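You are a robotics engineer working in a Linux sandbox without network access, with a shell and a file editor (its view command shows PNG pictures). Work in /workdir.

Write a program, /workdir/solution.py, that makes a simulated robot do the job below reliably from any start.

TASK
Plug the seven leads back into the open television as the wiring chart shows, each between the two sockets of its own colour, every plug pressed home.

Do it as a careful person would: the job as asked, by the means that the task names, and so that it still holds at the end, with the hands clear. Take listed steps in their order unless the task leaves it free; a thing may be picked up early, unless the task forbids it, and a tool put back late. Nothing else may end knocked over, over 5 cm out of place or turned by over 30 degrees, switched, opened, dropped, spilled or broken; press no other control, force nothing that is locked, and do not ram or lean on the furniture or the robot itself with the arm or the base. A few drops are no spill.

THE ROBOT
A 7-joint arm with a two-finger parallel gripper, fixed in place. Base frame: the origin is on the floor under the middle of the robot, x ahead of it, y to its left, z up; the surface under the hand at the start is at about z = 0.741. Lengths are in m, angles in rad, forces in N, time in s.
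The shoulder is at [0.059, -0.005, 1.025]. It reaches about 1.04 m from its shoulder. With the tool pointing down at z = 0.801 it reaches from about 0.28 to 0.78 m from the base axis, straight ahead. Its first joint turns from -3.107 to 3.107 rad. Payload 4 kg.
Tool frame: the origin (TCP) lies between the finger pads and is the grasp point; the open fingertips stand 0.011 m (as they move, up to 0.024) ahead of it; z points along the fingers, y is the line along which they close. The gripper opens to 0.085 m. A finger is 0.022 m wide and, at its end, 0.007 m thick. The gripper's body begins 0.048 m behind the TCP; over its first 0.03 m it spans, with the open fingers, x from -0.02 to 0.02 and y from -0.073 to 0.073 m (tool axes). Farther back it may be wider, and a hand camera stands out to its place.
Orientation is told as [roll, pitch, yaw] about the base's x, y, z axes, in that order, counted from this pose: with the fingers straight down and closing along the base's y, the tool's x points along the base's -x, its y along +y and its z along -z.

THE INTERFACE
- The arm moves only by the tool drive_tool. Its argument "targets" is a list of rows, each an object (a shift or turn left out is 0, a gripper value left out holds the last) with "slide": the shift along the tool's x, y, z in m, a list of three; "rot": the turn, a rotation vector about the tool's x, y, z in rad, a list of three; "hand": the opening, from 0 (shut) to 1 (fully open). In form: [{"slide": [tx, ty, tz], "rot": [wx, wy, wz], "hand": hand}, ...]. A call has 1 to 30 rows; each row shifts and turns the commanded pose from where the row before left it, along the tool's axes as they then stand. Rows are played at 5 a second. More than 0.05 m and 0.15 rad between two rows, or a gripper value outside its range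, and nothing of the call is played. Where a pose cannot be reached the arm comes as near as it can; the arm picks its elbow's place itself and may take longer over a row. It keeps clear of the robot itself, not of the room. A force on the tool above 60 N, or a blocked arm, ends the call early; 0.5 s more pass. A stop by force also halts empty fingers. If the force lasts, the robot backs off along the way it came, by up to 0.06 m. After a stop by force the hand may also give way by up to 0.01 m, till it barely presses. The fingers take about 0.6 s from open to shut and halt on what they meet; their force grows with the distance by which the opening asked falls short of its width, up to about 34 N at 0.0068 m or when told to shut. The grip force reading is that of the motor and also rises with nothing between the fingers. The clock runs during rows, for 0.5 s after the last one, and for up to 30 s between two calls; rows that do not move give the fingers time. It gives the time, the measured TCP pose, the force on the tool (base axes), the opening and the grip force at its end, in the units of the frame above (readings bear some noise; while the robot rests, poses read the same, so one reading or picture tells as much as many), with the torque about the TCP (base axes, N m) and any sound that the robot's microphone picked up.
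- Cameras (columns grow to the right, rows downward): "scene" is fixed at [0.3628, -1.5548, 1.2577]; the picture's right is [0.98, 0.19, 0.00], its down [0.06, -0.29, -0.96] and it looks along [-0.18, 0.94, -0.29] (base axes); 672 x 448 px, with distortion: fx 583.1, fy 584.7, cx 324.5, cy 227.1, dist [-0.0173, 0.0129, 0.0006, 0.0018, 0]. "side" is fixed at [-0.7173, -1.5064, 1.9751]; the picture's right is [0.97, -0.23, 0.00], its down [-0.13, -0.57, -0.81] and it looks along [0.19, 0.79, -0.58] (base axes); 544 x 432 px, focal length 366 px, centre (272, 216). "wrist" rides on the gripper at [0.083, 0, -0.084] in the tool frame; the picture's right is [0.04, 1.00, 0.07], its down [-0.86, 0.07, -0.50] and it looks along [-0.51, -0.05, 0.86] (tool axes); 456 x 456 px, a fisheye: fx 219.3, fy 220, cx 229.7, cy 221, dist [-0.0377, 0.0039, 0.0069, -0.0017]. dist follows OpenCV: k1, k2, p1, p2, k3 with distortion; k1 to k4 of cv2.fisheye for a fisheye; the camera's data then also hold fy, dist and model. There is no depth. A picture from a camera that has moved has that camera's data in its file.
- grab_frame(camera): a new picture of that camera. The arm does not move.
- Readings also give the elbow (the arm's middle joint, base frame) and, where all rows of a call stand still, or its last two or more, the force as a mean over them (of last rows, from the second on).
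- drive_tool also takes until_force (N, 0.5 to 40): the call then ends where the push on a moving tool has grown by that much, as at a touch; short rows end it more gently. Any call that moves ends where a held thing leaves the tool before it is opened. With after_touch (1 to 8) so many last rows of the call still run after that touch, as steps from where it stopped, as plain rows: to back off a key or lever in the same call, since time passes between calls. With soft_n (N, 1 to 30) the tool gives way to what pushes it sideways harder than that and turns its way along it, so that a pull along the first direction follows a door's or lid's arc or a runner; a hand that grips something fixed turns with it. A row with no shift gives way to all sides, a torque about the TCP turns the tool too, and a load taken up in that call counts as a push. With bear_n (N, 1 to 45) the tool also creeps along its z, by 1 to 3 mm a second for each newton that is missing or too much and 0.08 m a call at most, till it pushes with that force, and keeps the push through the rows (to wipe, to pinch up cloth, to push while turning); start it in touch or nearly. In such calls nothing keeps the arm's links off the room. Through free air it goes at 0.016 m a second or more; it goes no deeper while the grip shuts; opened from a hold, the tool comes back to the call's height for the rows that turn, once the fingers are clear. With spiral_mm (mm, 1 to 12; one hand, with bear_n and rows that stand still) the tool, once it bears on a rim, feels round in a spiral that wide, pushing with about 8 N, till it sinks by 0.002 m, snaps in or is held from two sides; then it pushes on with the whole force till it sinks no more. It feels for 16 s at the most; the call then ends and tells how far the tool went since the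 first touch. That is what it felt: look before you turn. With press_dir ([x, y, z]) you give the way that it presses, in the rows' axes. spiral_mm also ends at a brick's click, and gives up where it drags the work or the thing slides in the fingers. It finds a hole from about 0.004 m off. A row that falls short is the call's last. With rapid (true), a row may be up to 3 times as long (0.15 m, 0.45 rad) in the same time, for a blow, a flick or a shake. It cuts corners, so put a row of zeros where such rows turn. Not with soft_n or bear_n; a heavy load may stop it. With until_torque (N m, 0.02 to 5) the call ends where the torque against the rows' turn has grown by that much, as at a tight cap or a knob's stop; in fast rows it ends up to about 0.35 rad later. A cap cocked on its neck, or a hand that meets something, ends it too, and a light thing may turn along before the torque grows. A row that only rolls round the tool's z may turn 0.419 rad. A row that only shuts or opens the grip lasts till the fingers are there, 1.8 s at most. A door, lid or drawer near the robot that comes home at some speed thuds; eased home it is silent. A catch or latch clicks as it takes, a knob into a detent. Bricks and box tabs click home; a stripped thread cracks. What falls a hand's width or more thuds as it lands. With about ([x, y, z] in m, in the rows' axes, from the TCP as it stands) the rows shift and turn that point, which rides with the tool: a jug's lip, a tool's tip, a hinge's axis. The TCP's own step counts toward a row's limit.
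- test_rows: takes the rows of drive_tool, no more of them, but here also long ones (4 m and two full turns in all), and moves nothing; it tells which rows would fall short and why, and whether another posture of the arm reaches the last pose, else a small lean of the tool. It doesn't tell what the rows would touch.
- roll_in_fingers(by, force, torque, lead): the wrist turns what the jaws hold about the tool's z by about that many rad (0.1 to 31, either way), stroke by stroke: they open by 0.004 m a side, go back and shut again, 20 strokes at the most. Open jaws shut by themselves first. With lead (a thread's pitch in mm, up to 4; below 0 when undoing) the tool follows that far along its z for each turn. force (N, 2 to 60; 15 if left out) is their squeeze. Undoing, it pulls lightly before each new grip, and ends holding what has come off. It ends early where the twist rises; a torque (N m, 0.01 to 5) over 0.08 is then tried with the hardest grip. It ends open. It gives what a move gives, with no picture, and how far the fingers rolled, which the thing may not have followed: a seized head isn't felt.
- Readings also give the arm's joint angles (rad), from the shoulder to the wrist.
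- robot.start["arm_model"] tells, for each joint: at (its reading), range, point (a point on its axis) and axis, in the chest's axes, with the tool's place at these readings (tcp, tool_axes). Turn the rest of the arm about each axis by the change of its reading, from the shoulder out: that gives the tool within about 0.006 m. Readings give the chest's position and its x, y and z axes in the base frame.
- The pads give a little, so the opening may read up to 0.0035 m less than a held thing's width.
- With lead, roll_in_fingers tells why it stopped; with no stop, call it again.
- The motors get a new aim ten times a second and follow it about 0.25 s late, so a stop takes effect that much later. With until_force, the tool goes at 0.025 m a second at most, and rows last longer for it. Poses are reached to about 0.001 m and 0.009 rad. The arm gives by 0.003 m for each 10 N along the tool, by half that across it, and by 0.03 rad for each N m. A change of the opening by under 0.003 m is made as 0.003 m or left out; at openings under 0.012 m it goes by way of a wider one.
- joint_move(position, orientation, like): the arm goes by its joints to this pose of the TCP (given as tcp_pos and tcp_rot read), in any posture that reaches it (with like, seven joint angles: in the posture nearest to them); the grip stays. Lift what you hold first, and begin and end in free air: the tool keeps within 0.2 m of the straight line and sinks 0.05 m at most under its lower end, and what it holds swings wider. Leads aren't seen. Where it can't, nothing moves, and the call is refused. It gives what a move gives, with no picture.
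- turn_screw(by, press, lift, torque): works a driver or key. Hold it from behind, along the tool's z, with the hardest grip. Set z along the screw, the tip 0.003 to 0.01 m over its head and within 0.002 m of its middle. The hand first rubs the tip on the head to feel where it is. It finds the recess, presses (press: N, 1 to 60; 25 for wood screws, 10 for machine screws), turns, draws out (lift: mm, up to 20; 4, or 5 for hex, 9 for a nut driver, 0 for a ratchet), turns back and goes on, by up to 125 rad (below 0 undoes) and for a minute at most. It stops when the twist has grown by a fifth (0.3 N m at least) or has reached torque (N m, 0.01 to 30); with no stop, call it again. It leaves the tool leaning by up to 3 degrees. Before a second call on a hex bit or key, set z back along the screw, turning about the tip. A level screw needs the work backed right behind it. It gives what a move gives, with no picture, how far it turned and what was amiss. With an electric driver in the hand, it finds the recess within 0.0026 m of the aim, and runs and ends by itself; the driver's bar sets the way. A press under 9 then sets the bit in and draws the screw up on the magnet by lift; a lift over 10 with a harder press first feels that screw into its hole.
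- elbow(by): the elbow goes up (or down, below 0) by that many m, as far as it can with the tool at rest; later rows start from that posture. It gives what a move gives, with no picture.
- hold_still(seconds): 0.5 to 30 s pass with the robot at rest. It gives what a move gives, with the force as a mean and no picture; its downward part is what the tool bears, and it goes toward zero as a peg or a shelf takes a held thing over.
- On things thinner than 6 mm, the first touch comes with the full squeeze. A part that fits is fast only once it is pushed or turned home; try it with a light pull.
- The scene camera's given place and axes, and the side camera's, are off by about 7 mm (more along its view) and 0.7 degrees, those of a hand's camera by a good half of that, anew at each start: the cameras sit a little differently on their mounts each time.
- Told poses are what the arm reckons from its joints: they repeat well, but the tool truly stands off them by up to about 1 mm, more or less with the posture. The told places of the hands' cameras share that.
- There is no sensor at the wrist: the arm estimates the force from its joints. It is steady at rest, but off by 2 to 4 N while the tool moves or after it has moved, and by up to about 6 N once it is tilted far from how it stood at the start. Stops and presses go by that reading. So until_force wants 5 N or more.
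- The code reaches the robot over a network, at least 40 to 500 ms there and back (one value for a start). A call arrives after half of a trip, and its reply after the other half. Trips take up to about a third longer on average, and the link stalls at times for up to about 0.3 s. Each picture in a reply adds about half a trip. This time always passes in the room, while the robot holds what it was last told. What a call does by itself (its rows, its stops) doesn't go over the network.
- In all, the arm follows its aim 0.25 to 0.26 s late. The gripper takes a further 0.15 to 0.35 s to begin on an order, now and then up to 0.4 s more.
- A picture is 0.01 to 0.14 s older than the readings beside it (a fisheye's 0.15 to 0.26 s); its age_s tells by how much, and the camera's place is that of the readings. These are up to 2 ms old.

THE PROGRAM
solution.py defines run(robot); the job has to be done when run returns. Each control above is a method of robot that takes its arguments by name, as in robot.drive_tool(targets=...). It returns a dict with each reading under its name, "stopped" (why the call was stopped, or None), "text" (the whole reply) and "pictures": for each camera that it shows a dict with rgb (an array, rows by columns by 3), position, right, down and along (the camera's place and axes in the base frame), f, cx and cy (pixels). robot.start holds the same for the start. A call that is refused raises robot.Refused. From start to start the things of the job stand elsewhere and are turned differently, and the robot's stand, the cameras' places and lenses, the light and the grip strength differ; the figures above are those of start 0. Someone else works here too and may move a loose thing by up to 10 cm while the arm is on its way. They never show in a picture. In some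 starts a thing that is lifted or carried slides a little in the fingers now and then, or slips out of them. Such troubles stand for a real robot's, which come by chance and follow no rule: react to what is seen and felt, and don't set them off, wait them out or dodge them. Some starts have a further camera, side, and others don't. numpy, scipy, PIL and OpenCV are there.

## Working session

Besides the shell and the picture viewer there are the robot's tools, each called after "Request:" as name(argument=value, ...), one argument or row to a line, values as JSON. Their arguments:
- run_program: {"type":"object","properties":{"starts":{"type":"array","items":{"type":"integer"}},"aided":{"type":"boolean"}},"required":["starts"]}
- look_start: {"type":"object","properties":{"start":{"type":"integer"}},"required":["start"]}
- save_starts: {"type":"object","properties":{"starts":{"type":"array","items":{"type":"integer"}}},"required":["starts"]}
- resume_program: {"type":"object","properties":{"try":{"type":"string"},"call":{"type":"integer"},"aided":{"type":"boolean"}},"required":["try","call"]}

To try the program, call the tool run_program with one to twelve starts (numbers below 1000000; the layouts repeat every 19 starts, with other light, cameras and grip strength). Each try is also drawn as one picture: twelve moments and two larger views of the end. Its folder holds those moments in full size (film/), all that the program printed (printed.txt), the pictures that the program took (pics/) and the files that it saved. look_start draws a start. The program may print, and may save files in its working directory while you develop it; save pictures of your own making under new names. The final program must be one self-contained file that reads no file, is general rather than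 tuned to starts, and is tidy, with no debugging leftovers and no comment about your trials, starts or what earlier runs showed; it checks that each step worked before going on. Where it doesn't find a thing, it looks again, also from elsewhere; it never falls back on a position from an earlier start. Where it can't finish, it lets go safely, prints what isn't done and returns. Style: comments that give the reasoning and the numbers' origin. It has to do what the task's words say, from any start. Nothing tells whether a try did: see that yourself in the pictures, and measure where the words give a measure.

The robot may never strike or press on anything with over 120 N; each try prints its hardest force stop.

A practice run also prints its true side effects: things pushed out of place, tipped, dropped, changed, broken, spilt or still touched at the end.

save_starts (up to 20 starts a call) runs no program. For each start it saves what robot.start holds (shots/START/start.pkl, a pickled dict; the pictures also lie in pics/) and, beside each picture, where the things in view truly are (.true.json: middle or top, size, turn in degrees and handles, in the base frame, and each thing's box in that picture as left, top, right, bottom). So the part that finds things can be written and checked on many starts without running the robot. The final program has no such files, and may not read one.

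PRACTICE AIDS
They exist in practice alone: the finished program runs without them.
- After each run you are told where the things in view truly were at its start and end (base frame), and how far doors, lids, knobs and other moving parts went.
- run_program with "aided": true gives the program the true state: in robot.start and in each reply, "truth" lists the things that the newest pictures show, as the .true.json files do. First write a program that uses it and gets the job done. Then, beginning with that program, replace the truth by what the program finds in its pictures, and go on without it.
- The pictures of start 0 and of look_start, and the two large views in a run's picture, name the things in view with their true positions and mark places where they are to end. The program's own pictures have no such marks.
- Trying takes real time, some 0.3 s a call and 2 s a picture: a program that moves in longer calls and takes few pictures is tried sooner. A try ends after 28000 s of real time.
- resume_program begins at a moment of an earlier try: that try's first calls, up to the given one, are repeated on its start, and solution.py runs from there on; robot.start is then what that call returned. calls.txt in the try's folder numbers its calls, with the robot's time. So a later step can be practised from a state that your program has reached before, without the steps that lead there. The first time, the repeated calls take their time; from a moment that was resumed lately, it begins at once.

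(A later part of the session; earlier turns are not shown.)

```bash
cd /workdir; ls; ls runs | tail -15; for d in runs/017_start*; do echo "== $d"; tail -n 2 $d/printed.txt | cut -c1-200; grep -c . $d/printed.txt; done
```

```text
ba.py
base.py
build.py
core.py
d.py
dev.py
e1.py
e2.py
e3.py
ed.py
ld.sh
lg.sh
ls.sh
mont.py
pics
pl.py
pp.py
pr.py
rf.py
runs
shots
solution.py
src
src_v1
src_v2
src_v3
src_v4
start0
t1.py
t10.py
t11.py
t12.py
t13.py
t14.py
t15.py
t16.py
t17.py
t18.py
t19.py
t2.py
t20.py
t21.py
t22.py
t23.py
t24.py
t25.py
t26.py
t27.py
t28.py
t29.py
t3.py
t30.py
t31.py
t32.py
t33.py
t34.py
t35.py
t36.py
t37.py
t38.py
t39.py
t4.py
t40.py
t41.py
t42.py
t5.py
t6.py
t7.py
t8.py
t9.py
v
014_start12
015_start23
016_start23
017_start12
017_start13
017_start14
017_start15
017_start16
017_start17
017_start18
017_start21
017_start22
017_start23
017_start25
017_start26
== runs/017_start12
END pic 165 call 1030 real 2518 cpu 189
                                                                                                                                                                                                        
496
== runs/017_start13
END pic 180 call 1051 real 2758 cpu 198
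                                                                                                                                                                                                        
490
== runs/017_start14
END pic 149 call 905 real 2297 cpu 168
                                                                                                                                                                                                        
435
== runs/017_start15
END pic 182 call 972 real 2413 cpu 201
                                                                                                                                                                                                        
427
== runs/017_start16
END pic 202 call 1108 real 2606 cpu 203
                                                                                                                                                                                                        
475
== runs/017_start17
END pic 179 call 1014 real 2572 cpu 177
                                                                                                                                                                                                        
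445
== runs/017_start18
END pic 182 call 1120 real 2732 cpu 207
                                                                                                                                                                                                        
529
== runs/017_start21
END pic 164 call 1039 real 2520 cpu 189
                                                                                                                                                                                                        
500
== runs/017_start22
END pic 179 call 980 real 2513 cpu 176
                                                                                                                                                                                                        
430
== runs/017_start23
END pic 209 call 1191 real 3013 cpu 228
                                                                                                                                                                                                        
530
== runs/017_start25
END pic 164 call 1089 real 2615 cpu 167
                                                                                                                                                                                                        
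522
== runs/017_start26
END pic 217 call 1280 real 2975 cpu 229
                                                                                                                                                                                                        
578
```

```bash
cd /workdir; wc src/*.py; cat build.py; cat ld.sh; cat t38.py
```

```text
   211   1173   8342 src/p1_model.py
   261   1609  12716 src/p2_scene.py
   577   3942  29608 src/p3_plugs.py
   207   1046   9026 src/p4_arm.py
   606   4172  31413 src/p5_plan.py
   267   1703  14279 src/p6_job.py
   382   2096  18553 src/p7_job.py
    51    353   2971 src/wrap.py
    10     39    829 src/x1.py
  2572  16133 127737 total
"""build.py dev|final [wrapper]: joins src/p*.py into core.py (with DBG) and solution.py"""
import sys,glob,re,ast
src=''.join(open(f).read() for f in sorted(glob.glob('/workdir/src/p*.py')))
DBG='''
def DBG(*a):
    with np.printoptions(precision=2,suppress=True,linewidth=200):
        print(*[round(float(x),4 if abs(x)<0.1 else 2) if isinstance(x,(float,np.floating)) else x for x in a])
'''
open('/workdir/core.py','w').write(src+DBG+open('/workdir/src/wrap.py').read())
if len(sys.argv)>1 and sys.argv[1]=='dev':
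    open('/workdir/solution.py','w').write(src+DBG+''.join(open('/workdir/src/'+w).read() for w in ['wrap.py']+sys.argv[2:]))
if len(sys.argv)>1 and sys.argv[1]=='final':
    kill=set()
    for n in ast.walk(ast.parse(src)):
        if isinstance(n,ast.Expr) and isinstance(n.value,ast.Call) and getattr(n.value.func,'id','').startswith('DBG'):
            kill|=set(range(n.lineno-1,n.end_lineno))
    out=''.join(l for i,l in enumerate(src.splitlines(True)) if i not in kill)
    ast.parse(out); open('/workdir/solution.py','w').write(out.rstrip()+'\n')
#!/bin/bash
# ld.sh run colour [n lines] [skip]
awk -v c="$2" '/^== /{p=($2==c)} p' runs/$1/printed.txt | grep -vE "${X:-tv shift|  fit|push|level|posture|found [a-z]+ \[\]}" | tr -s ' ' | sed -E 's/\[ /[/g; s/ \]/]/g; s/array\(//g; s/\]\)/]/g; s/ real [0-9]+ cpu [0-9]+//; s/ ,/,/g; s/TRUE-est/T/; s/([0-9]{2})\.[0-9]/\1/g; s/,//g' | cut -c1-170 | tail -n +${4:-1} | head -n ${3:-50}
from d import *
import re
R=sys.argv[1]; S=collections.defaultdict(list)
for f in sorted(glob.glob(f'runs/{R}_start*')):
    r=Run(f[5:]); s=f.split('start')[1]; cur=None
    for e in r.ev:
        if e['tag']=='state': cur=None
        if e['tag']=='held': held=e['seen']; name=e['name']
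        if e['tag']=='press':
            if cur is None:
                sl=round(np.degrees(np.arctan2(held.R[0,0],held.R[2,0]))); cur=[s,name,e['pic'],sl,0,0,False]
                S[('cord' if sl<0 else 'steep' if sl>34 else 'flat',int(2000*BODY_HALF[closing_axis(held)]))].append(cur)
            cur[4]+=1
        if e['tag']=='pushed': cur[5]+=1; cur[6]=bool(e['snapped'])
for k,v in sorted(S.items()):
    print(k,len(v),'first push',sum(c[5]==1 and c[6] for c in v),'first attempt',sum(c[4]==1 and c[6] for c in v),'ok',sum(c[6] for c in v))
    for c in v:
        if c[4]>1 or not c[6]: print('    ',c)
```

```bash
cd /workdir; for d in runs/017_start*; do echo "== $d"; grep -E "All seven|Not done|not done|Traceback|lead:|snag|GROUND|pop|thud" $d/printed.txt | tr -s ' ' | cut -c1-150; done; export OMP_NUM_THREADS=1; python3 t38.py 017
```

```text
== runs/017_start12
 snag 0.02 0 stopped in row 13: the force on the tool changed b [-0.4 -3.9 -3.2] [-0.04 0.03 0.12]
 snag 0.08 0 stopped in row 3: the force on the tool changed by [-1.2 -6.3 -1.6] [-0.01 0.03 0.07]
 plan 12.74 plug [ -68 -272] GROUND [ 10 -303] w 18 slant 37 g 5.05 tail 0 lean [-0.1 0.6] lying None yaw -0.22 orbit 0.47
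yellow lead: the pads did not close flat on its plug
 plan 10.34 plug [-75 311] GROUND [-88 339] w 12 slant -76 g 0.0 tail 0 lean [-0. 0.] lying None yaw 0.64 orbit 0.0073
All seven leads are plugged in.
== runs/017_start13
 plan 13.68 plug [ -1 -232] GROUND [56 28] w 4 slant -70 g 1.58 tail 0.054 lean [ 0.1 -0.2] lying None yaw 2.56 orbit 2.12
green lead: the fingers closed on nothing
green lead: the fingers closed on nothing
 plan 11.52 plug [89 85] GROUND [-28 72] w 4 slant -56 g 2.07 tail 0.044 lean [-0.3 -0.3] lying None yaw 0.17 orbit 0.62
green lead: the fingers closed on nothing
 plan 9.41 plug [89 84] GROUND [-27 63] w 4 slant 56 g 2.06 tail 0.054 lean [-0.4 -0.3] lying None yaw 0.25 orbit 0.97
All seven leads are plugged in.
== runs/017_start14
 plan 13.98 plug [ 44 246] GROUND [ 53 279] w 12 slant 65 g 1.43 tail 0 lean [-0.2 0. ] lying None yaw -0.53 orbit -0.0561
All seven leads are plugged in.
== runs/017_start15
 plan 13.79 plug [ 1 255] GROUND [ 61 247] w 4 slant -71 g 1.09 tail 0.034 lean [-0. -0.] lying None yaw 0.0413 orbit -0.39
All seven leads are plugged in.
== runs/017_start16
red lead: the lead was held back or lost on the way
 plan 10.97 plug [-74 311] GROUND [ -7 354] w 12 slant -77 g 0.0 tail 0 lean [-0. -0.] lying None yaw 0.25 orbit -0.4
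 plan 17.21 plug [-24 315] GROUND [ -7 354] w 12 slant -72 g 0.0 tail 0 lean [-0. -0.] lying None yaw 0.52 orbit -0.0964
 plan 17.38 plug [-21 313] GROUND [ 35 349] w 12 slant 70 g 0.0 tail 0 lean [-0. -0.] lying None yaw 0.3 orbit -0.29
 plan 18.64 plug [ 8 308] GROUND [ -7 354] w 12 slant -71 g 0.0 tail 0 lean [-0. -0.] lying None yaw 0.75 orbit 0.1
 plan 19.3 plug [-14 319] GROUND [ -7 354] w 12 slant -69 g 0.0 tail 0 lean [-0. -0.] lying None yaw 0.47 orbit -0.0371
All seven leads are plugged in.
== runs/017_start17
 plan 16.37 plug [-30 347] GROUND [-60 410] w 12 slant -92 g 0.0 tail 0 lean [-0. -0.] lying [188 410] yaw 0.0291 orbit None
 plan 13.15 plug [ 96 234] GROUND [ 43 249] w 4 slant -81 g 1.0 tail 0.034 lean [-0.2 -0. ] lying None yaw -0.14 orbit 0.41
 snag 0.02 0 stopped in row 3: the force on the tool changed by [ 1.5 -1.3 -6.2] [ 0.06 -0.01 0.04]
 snag 0.08 0 stopped in row 1: the force on the tool changed by [ 2.9 -0.6 -4.8] [ 0.06 -0.01 0.04]
 snag 0 -1.5 stopped in row 4: the force on the tool changed by [ 2.2 -1.3 -5.6] [ 0.07 -0.01 0.04]
 snag -0.08 0 stopped in row 4: the force on the tool changed by [-0.3 -0.7 -5.4] [ 0.08 -0.01 0.05]
 snag 0 -3 stopped in row 5: the force on the tool changed by [ 3.3 -0.1 -4.6] [ 0.07 -0.01 0.04]
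 snag 0.02 0 stopped in row 4: the force on the tool changed by [ 1.1 0. -3.1] [ 0.06 -0.01 0.04]
 snag 0.08 0 stopped in row 1: the force on the tool changed by [ 1.3 -0.1 -4.1] [ 0.06 -0.01 0.04]
 snag 0 -1.5 stopped in row 5: the force on the tool changed by [ 2.4 -0.7 -4.4] [ 0.07 -0.01 0.04]
 snag -0.08 0 stopped in row 4: the force on the tool changed by [-1. -1.4 -6. ] [ 0.09 -0.01 0.05]
 plan 14.43 plug [177 235] GROUND [-62 274] w 18 slant -67 g 4.23 tail 0 lean [0.4 0. ] lying [185 285] yaw -2.97 orbit None
brown lead: its plug sits badly in the fingers
All seven leads are plugged in.
== runs/017_start18
 snag 0.02 0 stopped in row 3: the force on the tool changed by [ 2.1 1.6 -5. ] [ 0.06 -0.01 0.04]
 snag 0.08 0 stopped in row 1: the force on the tool changed by [ 2.3 1.1 -3.8] [ 0.06 -0.01 0.04]
 snag 0 -1.5 stopped in row 4: the force on the tool changed by [ 2.5 1.2 -4.3] [ 0.07 -0.01 0.04]
 snag -0.08 0 stopped in row 10: the force on the tool changed b [-2. 0.8 -0.5] [ 0.14 -0.01 0.08]
 plan 12.85 plug [ -20 -322] GROUND [ 18 -376] w 12 slant 39 g 5.03 tail 0 lean [0.5 0.7] lying None yaw 0.38 orbit 0.96
white lead: its plug did not snap in
All seven leads are plugged in.
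== runs/017_start21
green lead: its plug slipped in the fingers
 plan 10.08 plug [-117 34] GROUND [68 42] w 4 slant 85 g 1.0 tail 0.034 lean [-0. -0.] lying None yaw -0.49 orbit -1.98
All seven leads are plugged in.
== runs/017_start22
 snag 0.02 0 stopped in row 11: the force on the tool changed b [ 0.5 0.9 -0.4] [-0.04 -0.05 0.12]
 snag 0.08 0 stopped in row 4: the force on the tool changed by [-1.5 -1. 0.8] [-0.01 -0.05 0.07]
 plan 7.87 plug [122 306] GROUND [ 43 350] w 18 slant 34 g 1.01 tail 0 lean [ 0. -0.6] lying None yaw 0.15 orbit 0.53
pink lead: its plug sits badly in the fingers
All seven leads are plugged in.
== runs/017_start23
green lead: the lead was held back or lost on the way
red lead: the lead was held back or lost on the way
pink lead: its plug slipped in the fingers
 plan 9.59 plug [116 241] GROUND [109 283] w 12 slant -93 g 0.83 tail 0 lean [-0. 0.4] lying None yaw -0.72 orbit -0.0027
 plan 12.41 plug [ -3 267] GROUND [-60 270] w 12 slant -90 g 0.0 tail 0 lean [-0. 0.] lying [188 270] yaw 0.59 orbit None
All seven leads are plugged in.
== runs/017_start25
 snag 0.02 0 stopped in row 14: the force on the tool changed b [-1.6 -2.1 -3.5] [-0.04 0.03 0.12]
 snag 0.08 0 stopped in row 4: the force on the tool changed by [-5.3 -0.7 -0.5] [0. 0.03 0.07]
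 plan 13.71 plug [ -88 -265] GROUND [ 176 -107] w 18 slant -36 g 2.28 tail 0 lean [-0.4 -0.1] lying None yaw -0.12 orbit -2.32
yellow lead: its plug did not snap in
All seven leads are plugged in.
== runs/017_start26
 plan 12.72 plug [ -52 -237] GROUND [192 -74] w 12 slant -55 g 0.33 tail 0 lean [-0.1 0. ] lying None yaw 1.22 orbit 1.59
 plan 12.95 plug [ -94 -265] GROUND [71 23] w 12 slant -68 g 0.0 tail 0 lean [-0. -0.] lying None yaw 2.3 orbit 2.91
blue lead: the fingers closed on nothing
 plan 7.42 plug [ 264 -151] GROUND [ 76 -166] w 18 slant 25 g 0.81 tail 0 lean [0.2 0.8] lying None yaw -1.8 orbit 0.21
blue lead: its plug slipped in the fingers
 plan 11.13 plug [ 115 -234] GROUND [ 54 -313] w 12 slant -88 g 0.82 tail 0 lean [ 0.1 -0.3] lying None yaw 0.33 orbit -0.4
 plan 17.0 plug [ 48 -259] GROUND [ 99 -309] w 12 slant 77 g 0.0 tail 0 lean [-0. -0.] lying None yaw 0.81 orbit 0.25
All seven leads are plugged in.
('cord', 12) 4 first push 3 first attempt 4 ok 4
('cord', 18) 19 first push 12 first attempt 18 ok 18
     ['25', 'yellow', 56, -36, 3, 13, False]
('flat', 12) 2 first push 1 first attempt 2 ok 2
('flat', 18) 104 first push 77 first attempt 100 ok 101
     ['12', 'blue', 93, 34, 2, 2, True]
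     ['21', 'green', 27, 34, 2, 4, False]
     ['23', 'pink', 126, 27, 1, 2, False]
     ['26', 'blue', 105, 25, 1, 1, False]
('steep', 12) 11 first push 9 first attempt 10 ok 10
     ['18', 'white', 163, 41, 3, 36, False]
('steep', 18) 34 first push 29 first attempt 33 ok 34
     ['26', 'yellow', 63, 38, 2, 2, True]
```

```bash
cd /workdir; cat src/p1_model.py src/p2_scene.py
```

```text
import collections
import contextlib
import copy
import functools
import itertools

import cv2
import numpy as np
from scipy.linalg import block_diag
from scipy.optimize import least_squares, linear_sum_assignment
from scipy.spatial.transform import Rotation

MM = 1e-3
UP = np.array([0.0, 0.0, 1.0])


# ---------------------------------------------------------------------------
# Poses
# ---------------------------------------------------------------------------

def unit(v):
    return v / (np.linalg.norm(v, axis=-1, keepdims=True) + 1e-12)


def turn(rotvec):
    return Rotation.from_rotvec(rotvec).as_matrix()


def rotvec(R):
    return Rotation.from_matrix(R).as_rotvec()


def shortest_turn(a, b):
    """The turn that takes the unit vector a to b."""
    return turn(unit(np.cross(a, b)) * np.arccos(np.clip(np.dot(a, b), -1, 1)))


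def heading(angle):
    return np.array([np.cos(angle), np.sin(angle), 0.0])


def azimuth(v):
    return np.arctan2(v[1], v[0])


def wrap(angle):
    return (angle + np.pi) % (2 * np.pi) - np.pi


class Pose:
    """A rigid frame: origin p, and its axes as the columns of R."""

    def __init__(self, p, R):
        self.p, self.R = np.array(p, float), np.array(R, float)

    def out(self, points):
        return np.asarray(points) @ self.R.T + self.p

    def into(self, points):
        return (np.asarray(points) - self.p) @ self.R

    def __mul__(self, other):
        return Pose(self.out(other.p), self.R @ other.R)

    def inverse(self):
        return Pose(-self.p @ self.R, self.R.T)

    def shifted(self, by):
        return Pose(self.p + by, self.R)

    def nudged(self, x):
        """Shifted by x[:3] and turned by x[3:], both in its own axes."""
        return self * Pose(x[:3], turn(x[3:6]))

    def gap(self, other):
        """Distance and angle to another pose."""
        return np.linalg.norm(self.p - other.p), np.linalg.norm(rotvec(self.R.T @ other.R))

    def toward(self, other, share):
        return Pose(self.p + share * (other.p - self.p),
                    self.R @ turn(share * rotvec(self.R.T @ other.R)))


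# The interface counts roll, pitch and yaw from this tool orientation.
TOOL_AT_ZERO = np.diag([-1.0, 1.0, -1.0])


def tool_axes(rpy):
    return Rotation.from_euler('xyz', rpy).as_matrix() @ TOOL_AT_ZERO


def tool_rpy(R):
    return Rotation.from_matrix(R @ TOOL_AT_ZERO).as_euler('xyz')


# ---------------------------------------------------------------------------
# Shapes of the things, triangulated from wrist pictures. Where they stand is
# found anew in every run.
# ---------------------------------------------------------------------------

# Television frame: origin in the middle, level with the socket tops, x toward the chart,
# y to the left. Every socket's slot runs along y.
BENCH_Z = -40.5 * MM
SOCKETS = MM * np.array([
    (-75, -193, 0), (30, -155, 0), (-98, -45, 0), (-25, -105, 0), (-98, 35, 0), (-25, -48, 0),
    (30, 62, 0), (30, -48, 0), (112, -10, 0), (58, -100, 0), (112, 85, 0), (50, 152, 0),
    (-98, 192, 0), (-12, 152, 0)])
# Sockets are filled from the middle outward, so that no lead is laid out across a finished one.
SOCKET_TURNS = np.repeat([6, 1, 0, 2, 3, 4, 5], 2)
SOCKET_HALF, TV_HALF = MM * np.array([(10.5, 12.0), (135, 218)])

# Rough colours: they only name the sockets, whose true shades then tell the leads apart.
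COLOURS = {
    'white': (200, 200, 200), 'yellow': (200, 170, 40), 'green': (35, 110, 50),
    'red': (165, 35, 35), 'blue': (30, 65, 150), 'pink': (205, 130, 165), 'brown': (95, 60, 35)}

# The television's other parts as boxes: x from, x to, y from, y to, top (mm), rough colour.
DARK, STEEL, BOARD, ORANGE = (45, 45, 50), (170, 175, 185), (45, 105, 60), (175, 110, 55)
TV_PARTS = [
    (-135, 135, -218, 218, -15, DARK), (-127, 127, -211, 211, -15, STEEL),      # case, back plate
    (-47, 82, -175, -26, -11, BOARD), (-43, 77, 40, 175, -11, ORANGE),          # main, power board
    (97, 127, -139, 60, -11, BOARD), (-120, -50, -209, -179, -11, BOARD),       # panel, key board
    (-117, -78, -154, -72, -2, DARK), (-117, -78, 64, 146, -2, DARK),           # speakers
    (-39, -20, -165, -140, -2, STEEL), (1, 25, -115, -88, -3, DARK),            # tuner, heat sink
    (-34, -11, 97, 119, 2, DARK), (9, 34, 93, 121, 3, DARK),                    # coil, transformer
    (54, 68, 93, 120, 2, STEEL), (-28, -18, 48, 73, 1, STEEL),                  # sink, capacitors
    (63, 73, -143, -133, 1, STEEL), (63, 73, -55, -45, 1, STEEL)]               # capacitors

# The chart leans back at 60 degrees and shows the television at 0.905 of its size, the
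# drawing's middle 0.139 m up the slope. Chart frame: x up the slope from the lower edge.
CHART_SLOPE = np.radians(60)
CHART_HEIGHT, CHART_HALF_WIDTH = 0.31, 0.22
CHART_SCALE, CHART_MIDDLE = 0.905, 0.139

# Plug frame: origin in the middle of the body, x toward the metal tip, y across its width,
# z across its thickness. The tip is 8 or 12 mm wide; a black boot leads into the cord.
BODY_HALF = MM * np.array([10.0, 9.0, 6.0])
TIP_LENGTH, BOOT_LENGTH = 8 * MM, 4 * MM
CORD_LENGTH, CORD_RADIUS = 0.22, 2 * MM
CORD_LENGTHS = {'white': 0.236, 'yellow': 0.216, 'green': 0.234, 'red': 0.233, 'blue': 0.228,
                'pink': 0.213, 'brown': 0.217}


def attitude(yaw, pitch, roll=0.0):
    """A plug's axes; a pitch above 0 puts its tip down."""
    return Rotation.from_euler('ZYX', (yaw, pitch, roll)).as_matrix()


def fingertip(opening):
    """How far the fingertips stand ahead of the TCP: they swing on 57 mm links."""
    return -0.032 + np.sqrt(0.0571 ** 2 - (opening / 2 - 0.0049) ** 2)


def hand_boxes(opening):
    """The hand as boxes (low corner, high corner) in the tool frame, the two pads first."""
    g, tip = opening / 2, fingertip(opening)
    finger = [((-0.011, g, tip - 0.038), (0.011, g + 0.0075, tip)),                  # pad
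              ((-0.0135, g + 0.002, tip - 0.05), (0.0135, g + 0.018, tip - 0.02)),   # its carrier
              ((-0.0195, g, tip - 0.068), (0.0195, g + 0.033, tip - 0.039)),         # finger joints
              ((-0.0195, 0.006, -0.09), (0.0195, max(0.063, g + 0.033), tip - 0.066))]  # links
    boxes = []
    for low, high in finger:
        boxes += [(low, high), ((low[0], -high[1], low[2]), (high[0], -low[1], high[2]))]
    return np.array(boxes + [
        ((-0.03, -0.04, -0.08), (0.03, 0.04, -0.063)),           # palm
        ((-0.04, -0.043, -0.16), (0.04, 0.043, -0.08)),          # body
        ((-0.056, -0.02, -0.113), (-0.03, 0.02, -0.08)),         # box on the back
        ((0.03, -0.02, -0.116), (0.1, 0.02, -0.08)),             # camera and bracket
        ((0.03, -0.045, -0.16), (0.084, 0.045, -0.131))])        # module on the wrist


def box_surface(low, high, step):
    """Points at most a step apart all over a box."""
    ticks = [np.linspace(a, b, int(np.ceil((b - a) / step)) + 1) for a, b in zip(low, high)]
    points = np.stack(np.meshgrid(*ticks, indexing='ij'), -1).reshape(-1, 3)
    return points[(np.isclose(points, low) | np.isclose(points, high)).any(1)]


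def plane_grid(half_x, half_y, step):
    """Points of the plane z = 0, rows along x and columns along y, centred on the origin."""
    nx, ny = int(round(half_x / step)), int(round(half_y / step))
    x, y = np.mgrid[-nx:nx + 1, -ny:ny + 1] * step
    return np.stack([x, y, 0 * x], -1)


def tv_boxes():
    """All of the television as boxes (low corner, high corner) in its own frame."""
    boxes = [((x0 * MM, y0 * MM, BENCH_Z), (x1 * MM, y1 * MM, top * MM))
             for x0, x1, y0, y1, top, _ in TV_PARTS]
    boxes += [((*(s[:2] - SOCKET_HALF), BENCH_Z), (*(s[:2] + SOCKET_HALF), 0)) for s in SOCKETS]
    return np.array(boxes)


TV_BOXES = tv_boxes()


def tilted(tv):
    """Whether the television leans by more than the arm's reckoning errs: it lies on a cord."""
    return np.hypot(*tv.R[2, :2]) > 0.0045


def ground_height(points, tv):
    """Height of the bench or the television under points, all in the television's frame."""
    slope = tv.R[2, :2] * tilted(tv)
    height = BENCH_Z - points[..., :2] @ slope - np.abs(slope) @ TV_HALF
    for low, high in TV_BOXES:
        over = ((points[..., :2] >= low[:2]) & (points[..., :2] <= high[:2])).all(-1)
        height = np.where(over, np.maximum(height, high[2]), height)
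    return height


# ---------------------------------------------------------------------------
# Pictures, the television and the chart
# ---------------------------------------------------------------------------

class View:
    """One picture of the wrist's fisheye camera, with the hand's pose when it was taken."""

    def __init__(self, picture, tool, opening, mount):
        self.rgb = np.asarray(picture['rgb'], np.float32)
        self.focal = np.array([picture['f'], picture.get('fy', picture['f'])])
        self.centre = np.array([picture['cx'], picture['cy']])
        self.dist = picture['dist']
        u, _, vt = np.linalg.svd(np.array([picture[k] for k in ('right', 'down', 'along')]).T)
        self.told = Pose(picture['position'], u @ vt)
        self.tool, self.opening = tool, opening
        self.camera = self.told.nudged(mount)
        self.free = self._free_pixels()
        self.striking = unlike(self.rgb, cv2.medianBlur(np.uint8(self.rgb), 61))

    def project(self, points):
        q = self.camera.into(points)
        r = np.hypot(q[..., 0], q[..., 1]) + 1e-12
        t = np.minimum(np.arctan2(r, q[..., 2]), 1.5)
        k, t2 = self.dist, t * t
        bent = t * (1 + t2 * (k[0] + t2 * (k[1] + t2 * (k[2] + t2 * k[3]))))
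        return q[..., :2] * (bent / r)[..., None] * self.focal + self.centre

    def _free_pixels(self):
        """1 where the picture shows the room: inside the lens's circle and beside the hand."""
        free = np.zeros(self.rgb.shape[:2], np.uint8)
        rim = self.project(self.camera.out((np.tan(1.11), 0, 1)))       # the lens sees 130 degrees
        cv2.circle(free, self.centre.astype(int), int(rim[0] - self.centre[0]), 1, -1)
        for low, high in hand_boxes(self.opening)[:9]:
            self._blank(free, self.tool.out(box_surface(low, high, 0.02)))
        return free.astype(np.float32)

    def _blank(self, mask, points):
        pixels = np.round(self.project(points)).astype(np.int32)
        cv2.fillConvexPoly(mask, cv2.convexHull(pixels), 0)

    def blank_chart(self, chart):
        """Leaves out the chart and its stand, tile by tile since the lens bends it."""
        tile = np.array([CHART_HEIGHT / 4, CHART_HALF_WIDTH / 3, 0])
        for corner in itertools.product(range(4), range(-3, 3), [0]):
            face = chart.out(box_surface(corner * tile, corner * tile + tile, 1))
            self._blank(self.free, np.vstack([face, face * (1, 1, 0) + chart.p * UP]))

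    def sample(self, points):
        """Colours at a grid of points, and whether they are in sight."""
        pixels = self.project(points)
        return look_up(self.rgb, pixels), look_up(self.free, pixels) > 0.99


def look_up(image, pixels):
    return cv2.remap(image, pixels.astype(np.float32), None, cv2.INTER_LINEAR)


def tint(rgb):
    """Two colour ratios, which shade leaves alone, and the brightness, all as logarithms.

    The 12 grey levels added keep the grain of dark pixels from looking like colour.
    """
    r, g, b = np.moveaxis(np.log(np.asarray(rgb, np.float32) + 12), -1, 0)
    return np.stack([(r - g) * 0.707, (r + g - 2 * b) * 0.408, (r + g + b) / 3], -1)


def pattern_of(rgb):
    """A picture made ready for matching: tints, the brightness played down as steel glares."""
    return tint(cv2.GaussianBlur(np.float32(rgb), (0, 0), 1)) * np.float32([1, 1, 0.3])


def tv_drawing(step, parts):
    """Parts of the television as seen from above, rows along x and columns along y."""
    grid = plane_grid(0.135, 0.218, step) / MM
    rgb = np.full(grid.shape, STEEL, np.float32)
    for x0, x1, y0, y1, _, colour in parts:
        rgb[((grid[..., :2] >= (x0, y0)) & (grid[..., :2] <= (x1, y1))).all(-1)] = colour
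    return rgb


def plane_picture(views, points):
    """The views merged on a plane, the nearest counting most; grey where none sees it."""
    total, weights = 0.15, 0.001
    for view in views:
        rgb, seen = view.sample(points)
        weight = (seen / np.linalg.norm(points - view.camera.p, axis=-1) ** 6)[..., None]
        total, weights = total + rgb * weight, weights + weight
    return pattern_of(total / weights)


def best_match(picture, pattern):
    """Best correlation of a pattern, and its offset in pixels from the picture's middle."""
    scores = cv2.matchTemplate(picture, pattern, cv2.TM_CCOEFF_NORMED)
    peak = np.unravel_index(scores.argmax(), scores.shape)
    return scores.max(), np.array(peak) - (np.array(scores.shape) - 1) / 2


def find_tv(views, height):
    """The television's pose to about a centimetre, anywhere in reach, or None."""
    step, middle = 5 * MM, np.array([0.5, 0.0, height])
    picture = plane_picture(views, middle - 0.012 * UP + plane_grid(0.7, 0.7, step))
    drawing, size, found = pattern_of(tv_drawing(step, TV_PARTS)), len(picture), []
    for degrees in range(-60, 61, 2):
        spin = cv2.getRotationMatrix2D((size // 2, size // 2), -degrees, 1)
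        turned = cv2.warpAffine(picture, spin, (size, size), borderMode=cv2.BORDER_REFLECT)
        score, offset = best_match(turned[20:-20, 20:-20], drawing)
        R = turn(np.radians(degrees) * UP)
        found.append((score, Pose(middle + R[:, :2] @ offset * step, R)))
    # The chart shows the same shapes, but only the real thing has slots.
    for score, tv in sorted(found, key=lambda f: -f[0])[:20]:
        DBG('tv score', score, sum(len(sight_slots(view, tv, 18 * MM)) for view in views))
        if sum(sorted(len(sight_slots(view, tv, 18 * MM)) for view in views)[-2:]) >= 7:
            return tv
    return None


def find_chart(views, tv, wiring):
    """The pose of the chart that shows this wiring, or None. The hand has to stay off it."""
    step, found = 5 * MM, []
    drawing = 0.5 * tv_drawing(step / CHART_SCALE, TV_PARTS[2:8]) + 70     # printed in pastel
    middle = (np.array(drawing.shape[:2]) - 1) / 2
    for name, (pair, _) in wiring.items():
        ends = np.round(middle + SOCKETS[pair, :2] * CHART_SCALE / step).astype(int)[:, ::-1]
        cv2.line(drawing, ends[0], ends[1], COLOURS[name])
        for end in ends:
            cv2.rectangle(drawing, end - (2, 1), end + (2, 1), COLOURS[name], -1)
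    drawing = pattern_of(drawing)
    strip = plane_grid(len(drawing) // 2 * step, 0.4, step) + (CHART_MIDDLE, 0, 0)

    def try_plane(back, yaw):
        chart = tv * Pose((back, 0, BENCH_Z), turn(yaw * UP) @ turn((0, -CHART_SLOPE, 0)))
        score, offset = best_match(plane_picture(views, chart.out(strip)), drawing)
        found.append((score, back, yaw, chart.shifted(chart.R[:, 1] * offset[1] * step)))

    for back, yaw in itertools.product(np.arange(0.14, 0.36, 0.015), np.arange(-0.4, 0.41, 0.1)):
        try_plane(back, yaw)
    _, back, yaw, _ = max(found, key=lambda f: f[0])
    for i, j in itertools.product(range(-2, 3), repeat=2):
        try_plane(back + 0.004 * i, yaw + 0.025 * j)
    score, back, yaw, chart = max(found, key=lambda f: f[0])
    DBG('chart score', score, back, yaw, tv.into(chart.p))
    return chart if score > 0.35 else None


def slot_pattern(step):
    """A socket's top: a dark slot, 6 mm by 9 to 13 mm, in a lighter block."""
    grid = np.abs(plane_grid(8 * MM, 10 * MM, step)) / MM
    slot = np.clip(3.5 - grid[..., 0], 0, 1) * np.clip((7 - grid[..., 1]) / 3, 0, 1)
    return cv2.GaussianBlur((1 - slot).astype(np.float32), (0, 0), 0.8 * MM / step)


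def sight_slots(view, tv, reach, likeness=0.55):
    """(socket number, pixel) for the slots seen within reach of where they are expected."""
    step = 0.5 * MM
    pattern = slot_pattern(step)
    patch = plane_grid(8 * MM + reach, 10 * MM + reach, step)
    maps = {}
    for k, socket in enumerate(SOCKETS):
        rgb, seen = view.sample(tv.out(socket + patch))
        ray = view.camera.p - tv.out(socket)
        if seen.all() and np.linalg.norm(ray) < 0.45 and unit(ray)[2] > 0.55:
            maps[k] = cv2.matchTemplate(rgb.max(-1), pattern, cv2.TM_CCOEFF_NORMED)
    if not maps:
        return []
    # All slots of one picture are off by nearly the same, which rules out look-alikes.
    shared = sum(cv2.GaussianBlur(np.maximum(m, 0) ** 2, (0, 0), 2) for m in maps.values())
    rows, cols = np.indices(shared.shape)
    row, col = np.unravel_index(shared.argmax(), shared.shape)
    near = np.hypot(rows - row, cols - col) * step < 4 * MM
    sightings = []
    for k, m in maps.items():
        i, j = np.unravel_index((m * near).argmax(), m.shape)
        if m[i, j] < likeness or min(i, j) == 0 or max(i, j) == len(m) - 1:
            continue
        peak = np.array([i + vertex(*m[i - 1:i + 2, j]), j + vertex(*m[i, j - 1:j + 2])])
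        offset = np.append((peak - (len(m) - 1) / 2) * step, 0)
        sightings.append((k, view.project(tv.out(SOCKETS[k] + offset))))
    return sightings


def vertex(before, at, after):
    """Where the parabola through three samples peaks, counted from the middle one."""
    return np.clip(0.5 * (after - before) / np.maximum(2 * at - before - after, 1e-6), -1, 1)


def calibrate(views, tv):
    """Fits the television's pose and the camera's offset on its mount to the slots seen.

    The told camera is several millimetres off, a slot forgives half of one. Views with the
    wrist turned different ways tell the two unknowns apart. Returns (tv, mount), or None.
    """
    def place(x):
        for view in views:
            view.camera = view.told.nudged(x[:6])
        return tv.nudged(x[6:])

    def misfit(x):
        slots = place(x).out(SOCKETS)
        errors = [view.project(slots[[k for k, _ in seen]]) - [pixel for _, pixel in seen]
                  for view, seen in zip(views, sightings) if seen]
        return np.append(np.concatenate(errors), 10 * x[:6])

    x = np.zeros(12)
    for reach, tolerance in ((18 * MM, 1.5), (8 * MM, 0.5), (3 * MM, 0.25)):
        fitted = place(x)
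        sightings = [sight_slots(view, fitted, reach) for view in views]
        if sum(len(seen) >= 3 for seen in sightings) < 4:
            return None
        fit = least_squares(misfit, x, loss='cauchy', f_scale=tolerance, x_scale=MM)
        x = fit.x
        DBG('cal', [len(s) for s in sightings], np.median(np.abs(fit.fun)), x * 1e3)
    return (place(x), x[:6]) if np.median(np.abs(fit.fun)) < 0.4 else None


def socket_colours(views, tv):
    """Names the sockets by their colour: {name: (its two socket numbers, their tint)}."""
    top = MM * np.array([[(x, y, 0) for x in (-7, 7.5) for y in range(-8, 9, 2)]])
    tints = []
    for socket in SOCKETS:
        samples = [view.sample(tv.out(socket + top)) for view in views]
        seen = np.array([np.median(tint(rgb[0]), 0) for rgb, free in samples if free.all()])
        # Glare only ever adds light, so the darker half of the views shows the paint itself.
        tints.append(np.median(seen[seen[:, 2] <= np.median(seen[:, 2])], 0))
    tints = np.array(tints)
    wanted = np.repeat(tint(list(COLOURS.values())), 2, axis=0)
    _, order = linear_sum_assignment((((wanted[:, None] - tints) * (1, 1, 0.4)) ** 2).sum(-1))
    return {name: (list(pair), tints[pair].mean(0))
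            for name, pair in zip(COLOURS, order.reshape(-1, 2))}


def bench_tint(views, tv):
    """The bench's colour, from the strips beside the television."""
    strips = np.hstack([plane_grid(0.1, 0.06, 0.01) + (0, y, BENCH_Z) for y in (-0.32, 0.32)])
    samples = [view.sample(tv.out(strips)) for view in views]
    return np.median(tint(np.vstack([rgb[seen] for rgb, seen in samples])), 0)


def tv_shift(before, tv_before, now, tv):
    """How the television has moved, in its own frame, between two like views; or None."""
    grid = plane_grid(0.25, 0.33, MM) + (0, 0, -0.011)
    on_tv = np.uint8((np.abs(grid[..., :2]) < (0.13, 0.21)).all(-1))
    sift, features = cv2.SIFT_create(), []
    for view, frame, mask in ((before, tv_before, on_tv), (now, tv, 1)):
        rgb, seen = view.sample(frame.out(grid))
        features.append(sift.detectAndCompute(np.uint8(rgb.mean(-1)), np.uint8(seen * mask)))
    (old, old_marks), (new, new_marks) = features
    if min(len(old), len(new)) < 10:
        return None
    pairs = np.float32([(old[a.queryIdx].pt, new[a.trainIdx].pt)
                        for a, b in cv2.BFMatcher().knnMatch(old_marks, new_marks, 2)
                        if a.distance < 0.7 * b.distance])
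    if len(pairs) < 10:
        return None
    places = np.float32(pairs[..., ::-1] + grid[0, 0, :2] / MM)
    move, agree = cv2.estimateAffinePartial2D(places[:, 0].copy(), places[:, 1].copy(),
                                              ransacReprojThreshold=1.5)
    if move is None or agree.sum() < 10:
        return None
    return Pose((*(move[:, 2] * MM), 0), turn(np.arctan2(move[1, 0], move[0, 0]) * UP))
```

```bash
cd /workdir; cat src/p6_job.py
```

```text
# ---------------------------------------------------------------------------
# Looking round
# ---------------------------------------------------------------------------

# Socket tops over the floor, to a centimetre: the told bench height and the television's.
NOMINAL_HEIGHT = 0.741 - BENCH_Z
# Merits of a fit: it is worth a closer look, it is taken for a plug, it surely is one.
FAINT_MERIT, LEAST_MERIT, SURE_MERIT = -0.25, 0.0, 0.5


def viewpoint(target, distance, yaw, pitch):
    """The hand's pose that has a target a little above the picture's middle, clear of the pads."""
    R = tool_axes((0, pitch, yaw))
    return Pose(target - R @ ((0.083, 0, -0.084) + distance * np.array([-0.2, 0, 0.98])), R)


class Lead:
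    def __init__(self, name, sockets, paint):
        self.name, self.sockets, self.paint = name, sockets, paint
        self.seated = []        # the sockets that hold its plugs
        self.loose = []         # the poses of its other plugs, as far as they are known
        self.cord = None        # its cord, if that has been traced
        self.hidden = False     # whether a loose plug is only inferred from that
        self.burdens = []       # places where other leads lie across it
        self.mirages = []       # places that seemed to hold one of its plugs, but did not
        self.misses = 0         # how often it has had its turn since a plug last went in
        self.detour = DETOUR    # what laying it down elsewhere costs at present

    @property
    def done(self):
        return len(self.seated) == 2

    @property
    def course(self):
        """All known points of it, from plug to plug."""
        return np.reshape([*(plug.p for plug in self.loose), *(self.cord.points if self.cord else [])],
                          (-1, 3))

    def moved(self, loose=()):
        """Forgets how it lay. With no guess at its loose plugs, they will be searched for."""
        self.loose, self.cord, self.hidden, self.burdens = list(loose), None, False, []


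class Scout:
    """Keeps the picture of the room and the leads up to date, with the wrist's camera."""

    def __init__(self, arm):
        self.arm, self.room, self.leads = arm, None, []
        self.lookouts = []      # (view, the television's pose then) from the survey
        self.overview = None    # the latest view of all the television

    def look(self):
        view = self.arm.look()
        view.blank_chart(self.room.chart)
        return view

    def look_from(self, poses):
        self.room.furnish(self.leads)
        return [self.look() for pose in poses if self.arm.get_ready([pose], self.room)]

    def survey(self):
        """Finds the television, the chart and the leads, and calibrates the camera on the way."""
        arm = self.arm
        far = [View(arm.robot.start['pictures']['wrist'], arm.pose, arm.opening, arm.mount)]
        high = NOMINAL_HEIGHT + 0.28        # 5 cm over the chart, wherever that stands
        arm.grip(0.034)
        for x, y in ((0.4, -0.08), (0.4, -0.2), (0.4, 0.04), (0.32, -0.08), (0.5, -0.08),
                     (0.36, 0.25), (0.36, -0.4), (0.4, -0.12)):
            arm.follow([arm.pose.shifted(max(high - arm.pose.p[2], 0) * UP)])
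            pose = Pose((x, y, high), tool_axes((0, 0.2, np.pi)))
            if not arm.move_joints(pose, NEUTRAL):
                arm.follow([pose])
            far.append(arm.look())
            tv = find_tv(far[-4:], NOMINAL_HEIGHT)
            near = tv and self.views_all_round(tv)
            fit = near and calibrate(near, tv)
            if fit:
                break
        else:
            raise Setback('the television and its sockets are not to be made out')
        tv, arm.mount = fit
        near = [view for view in near if len(sight_slots(view, tv, 1.5 * MM)) >= 3]
        wiring, bench = socket_colours(near, tv), bench_tint(near, tv)
        self.room = Room(tv, find_chart(far + near, tv, wiring) or self.room.chart)
        tints = {name: colour for name, (_, colour) in wiring.items()}
        self.leads = [Lead(name, pair, Paint(name, tints, bench))
                      for name, (pair, _) in wiring.items()]
        self.leads.sort(key=lambda lead: SOCKET_TURNS[lead.sockets].sum())
        self.lookouts, self.overview = [(view, tv) for view in near], near[0]
        DBGS('scene', tv=tv, chart=self.room.chart, mount=arm.mount, wiring=wiring, bench=bench)
        for view in near:
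            view.blank_chart(self.room.chart)
        self.search(near)

    def views_all_round(self, tv):
        """Pictures of the sockets with the wrist turned and tilted every way."""
        # Until the chart is found, it is taken to stand right behind the television.
        self.room = Room(tv, tv * Pose((0.15, 0, BENCH_Z), turn((0, -CHART_SLOPE, 0))))
        poses = [viewpoint(tv.out((0, y, 0)), distance, azimuth(tv.p) + quarters * np.pi / 2, pitch)
                 for y, distance, quarters, pitch in (
                     (0, 0.33, 2, 0.3), (-0.1, 0.27, 3, 0.4), (0.1, 0.27, 3, -0.1), (0.1, 0.27, 2, 0.6),
                     (-0.1, 0.27, 2, 0.6), (-0.1, 0.27, 1, -0.1), (0.1, 0.27, 1, 0.4))]
        return [self.arm.look() for pose in poses
                if self.arm.get_ready([self.room.raised(pose)], self.room)]

    def bench_views(self, variant):
        """Pictures of the bench round the television; each variant looks from other sides."""
        yaw = np.pi + (0, 0.8, -0.8)[variant % 3]
        places = self.room.tv.out([(x, y, BENCH_Z) for x, y in (
            (0.15, 0.36), (-0.08, 0.36), (-0.08, -0.34), (0.15, -0.34))])
        return self.look_from([self.room.raised(viewpoint(place, 0.3, azimuth(place) + yaw, 0.35))
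                               for place in places])

    def tv_views(self, lookouts):
        return self.look_from([self.room.tv * tv.inverse() * view.tool for view, tv in lookouts])

    def close_views(self, plug, variant):
        """Pictures of a plug from three sides, as low as the hand may go."""
        room, choices = self.room, []
        room.furnish(self.leads)
        for rank, yaw in enumerate(np.roll([np.pi, 2.1, -2.1, 1.0, -1.0], -variant)):
            R, poses = tool_axes((0, 0, azimuth(plug.p) + yaw)), []
            # The fingers stay beside the plug, where they do not hide it.
            for shift in ((-0.04, 0.1, 0), (-0.15, 0, 0), (-0.04, -0.1, 0)):
                pose = eased(Pose(plug.p + R @ shift + 0.07 * UP, R))
                while room.air_under(pose.out(room.hull)).min() < 0.04 or room.brushing([pose] * 2):
                    pose = pose.shifted(0.01 * UP)
                if room.passable([pose] * 2) and len(self.arm.kinematics.postures(pose)) > 5:
                    poses.append(pose)
            choices.append((sum(0.4 + plug.p[2] - pose.p[2] for pose in poses) - 0.02 * rank, poses))
        return self.look_from(max(choices, key=lambda choice: choice[0])[1])

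    def plug_near(self, views, lead, around, reach, least, hint=None):
        """The surest further loose plug of a lead that the views show, or None.

        Boards and sockets have the leads' colours too, so the 'hint' where its cord ends counts.
        """
        tv, best = self.room.tv, None
        anchors = tv.out(SOCKETS[lead.seated])
        known = [*(anchors + 0.015 * UP), *(plug.p for plug in lead.loose), *lead.mirages]
        places = [place for place in plug_candidates(views, lead.paint, tv, around, reach, known)
                  if (np.linalg.norm(anchors - place, axis=1) < lead.paint.length + 0.03).all()]
        for place in places[:7] + ([hint.p] if hint else []):
            odd = oddness(tv, place, anchors, lead.paint.length)
            merit, plug = fit_plug(views, lead.paint, odd, place)
            if hint:
                merit += 0.15 if hint.gap(plug)[0] < 0.035 else -0.35
            is_socket = np.linalg.norm(tv.out(SOCKETS - 0.005 * UP) - plug.p, axis=1).min() < 0.013
            if merit > least and not is_socket and all(np.linalg.norm(plug.p - p) > 0.02 for p in known):
                least, best = merit, self.at_rest(plug)
            if least > SURE_MERIT:
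                break
        DBG('   found', lead.name, least, best and (tv.into(best.p) * 1e3).round(), hint and (tv.into(hint.p) * 1e3).round())
        return best

    def at_rest(self, plug):
        """Evens out the noise of a fit where the plug plainly lies flat on the ground."""
        flat = Pose(plug.p, turn(azimuth(plug.R[:, 0]) * UP))
        resting = put_on_ground(flat, self.room)
        if abs(plug.R[2, 2]) > np.cos(0.12) and flat.gap(resting)[0] < 3 * MM:
            return flat.toward(resting, 0.4)
        return plug

    def trace(self, lead, views):
        """Traces a lead's cord from its known plugs; with only one known, says where the other is."""
        plugs = [seat(self.room.tv, k, 0) for k in lead.seated] + lead.loose[::-1]
        lead.cord = trace_cord(views, lead.paint, self.room.air_under_cord, *plugs) if plugs else None
        return plug_ending(lead.cord) if len(plugs) == 1 else None

    def spot(self, lead, views):
        """Searches all the bench for a lead's loose plugs and its cord."""
        middle = self.room.bench.out((0.08, 0, 0))
        for _ in range(2 - len(lead.seated)):
            hint = self.trace(lead, views)
            plug = self.plug_near(views, lead, middle, (0.35, 0.58), FAINT_MERIT, hint)
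            if plug or lead.seated:
                lead.loose.append(plug or hint)
        self.trace(lead, views)

    def search(self, views=None):
        """Looks all round for the leads whose whereabouts are not known, if there are any."""
        lost = [lead for lead in self.leads if not lead.done and not lead.loose]
        if not lost:
            return
        views = views or self.tv_views(self.lookouts[:5])
        views = views + self.bench_views(max(lead.misses for lead in lost))
        for lead in lost:
            self.spot(lead, views)
        free = [lead for lead in self.leads if lead.cord and not lead.seated]
        for lead in free:
            # Where two cords cross, the upper one shows.
            crossings = [(other, overlap(other.cord.points, lead.cord.points, 1.5 * MM))
                         for other in free if other is not lead]
            lead.burdens = [points.mean(0) for other, points in crossings if len(points) and showing(
                views, other.paint, points) > 0.5 * showing(views, lead.paint, points)]
        DBGS('search', n=len(views), leads={x.name: (list(x.seated), list(x.loose), x.cord and list(x.cord), list(x.burdens)) for x in self.leads})

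    def stray(self):
        """A lead that lies loose on the television, where it would be tied in by others, or None."""
        for lead in self.leads:
            over_tv = (np.abs(self.room.tv.into(lead.course)[:, :2]) < TV_HALF - 0.01).all(1)
            if not lead.seated and lead.misses < 4 and over_tv.sum() > 2 \
                    and pinning_corner(lead, self.room.tv) is None:
                return lead
        return None

    def inspect(self, lead, plug):
        """Finds a plug, and its neighbours, anew from close by, since they may have been moved."""
        lead.loose.remove(plug)
        views, traced_in = [], [self.overview]
        for _ in range(2):
            views = self.close_views(plug, lead.misses)
            traced_in += views
            hint = self.trace(lead, traced_in) if lead.seated else None
            seen = self.plug_near(views, lead, plug.p, (0.11, 0.11), LEAST_MERIT, hint)
            DBGS('inspect', name=lead.name, n=len(views), guess=plug, found=[seen] if seen else [], seated=list(lead.seated), cord=lead.cord and list(lead.cord))
            DBG('   seen', lead.name, len(views), [(self.room.tv.into(q.p) * 1e3).round(1) for q in [plug, seen] if q], seen and DBGypr(self.room.tv.inverse() * seen), seen and DBGT(lead.name, seen))
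            if not seen and not hint:
                lead.mirages.append(plug.p)
                lead.moved()
                raise Setback('its plug is not where it was expected')
            expected, plug = plug, seen or hint
            if plug.gap(expected)[0] < (0.09 if seen else 0.04):
                break
        lead.loose.append(plug)
        lead.hidden = not seen
        self.trace(lead, traced_in)
        for other in self.leads:
            for near in [q for q in other.loose if other is not lead and q.gap(plug)[0] < 0.07]:
                other.loose.remove(near)
                other.loose.append(
                    self.plug_near(views, other, near.p, (0.06, 0.06), LEAST_MERIT) or near)
        return plug

    def follow_tv(self):
        """Checks from above that the television, which lies loose, is where it was."""
        for lookout in [self.lookouts[0]] * 3:
            views = self.tv_views([lookout])
            self.overview = views[0] if views else self.overview
            shift = views and tv_shift(*lookout, views[0], self.room.tv)
            DBG('   tv shift', shift and shift.p * 1e3, shift and rotvec(shift.R)[2])
            # The arm's own reckoning is off by up to a millimetre.
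            if not shift or np.abs(shift.out(SOCKETS) - SOCKETS).max() < 1.5 * MM:
                break
            self.room.tv = self.room.tv * shift

    def level_tv(self):
        """Notes that the television has come down flat, off the cord that it lay on."""
        tv = self.room.tv
        drop = np.abs(tv.R[2, :2]) @ TV_HALF
        self.room.lay_tv(Pose(tv.p - drop * UP, turn(azimuth(tv.R[:, 0]) * UP)))

    def check_sockets(self):
        """Looks whether a plug has come out again: its socket's slot then shows."""
        self.follow_tv()
        views = self.tv_views(self.lookouts)
        # An open slot matches its pattern by 0.8 or more, a seated plug's black boot by up to 0.68.
        slots = collections.Counter(
            k for view in views for k, _ in sight_slots(view, self.room.tv, 2 * MM, 0.75))
        DBGS('check', n=len(views), seated=[k for lead in self.leads for k in lead.seated])
        DBG('slots', dict(slots))
        for lead in self.leads:
            if any(slots[k] >= 2 for k in lead.seated):
                lead.seated = [k for k in lead.seated if slots[k] < 2]
                lead.moved()
```

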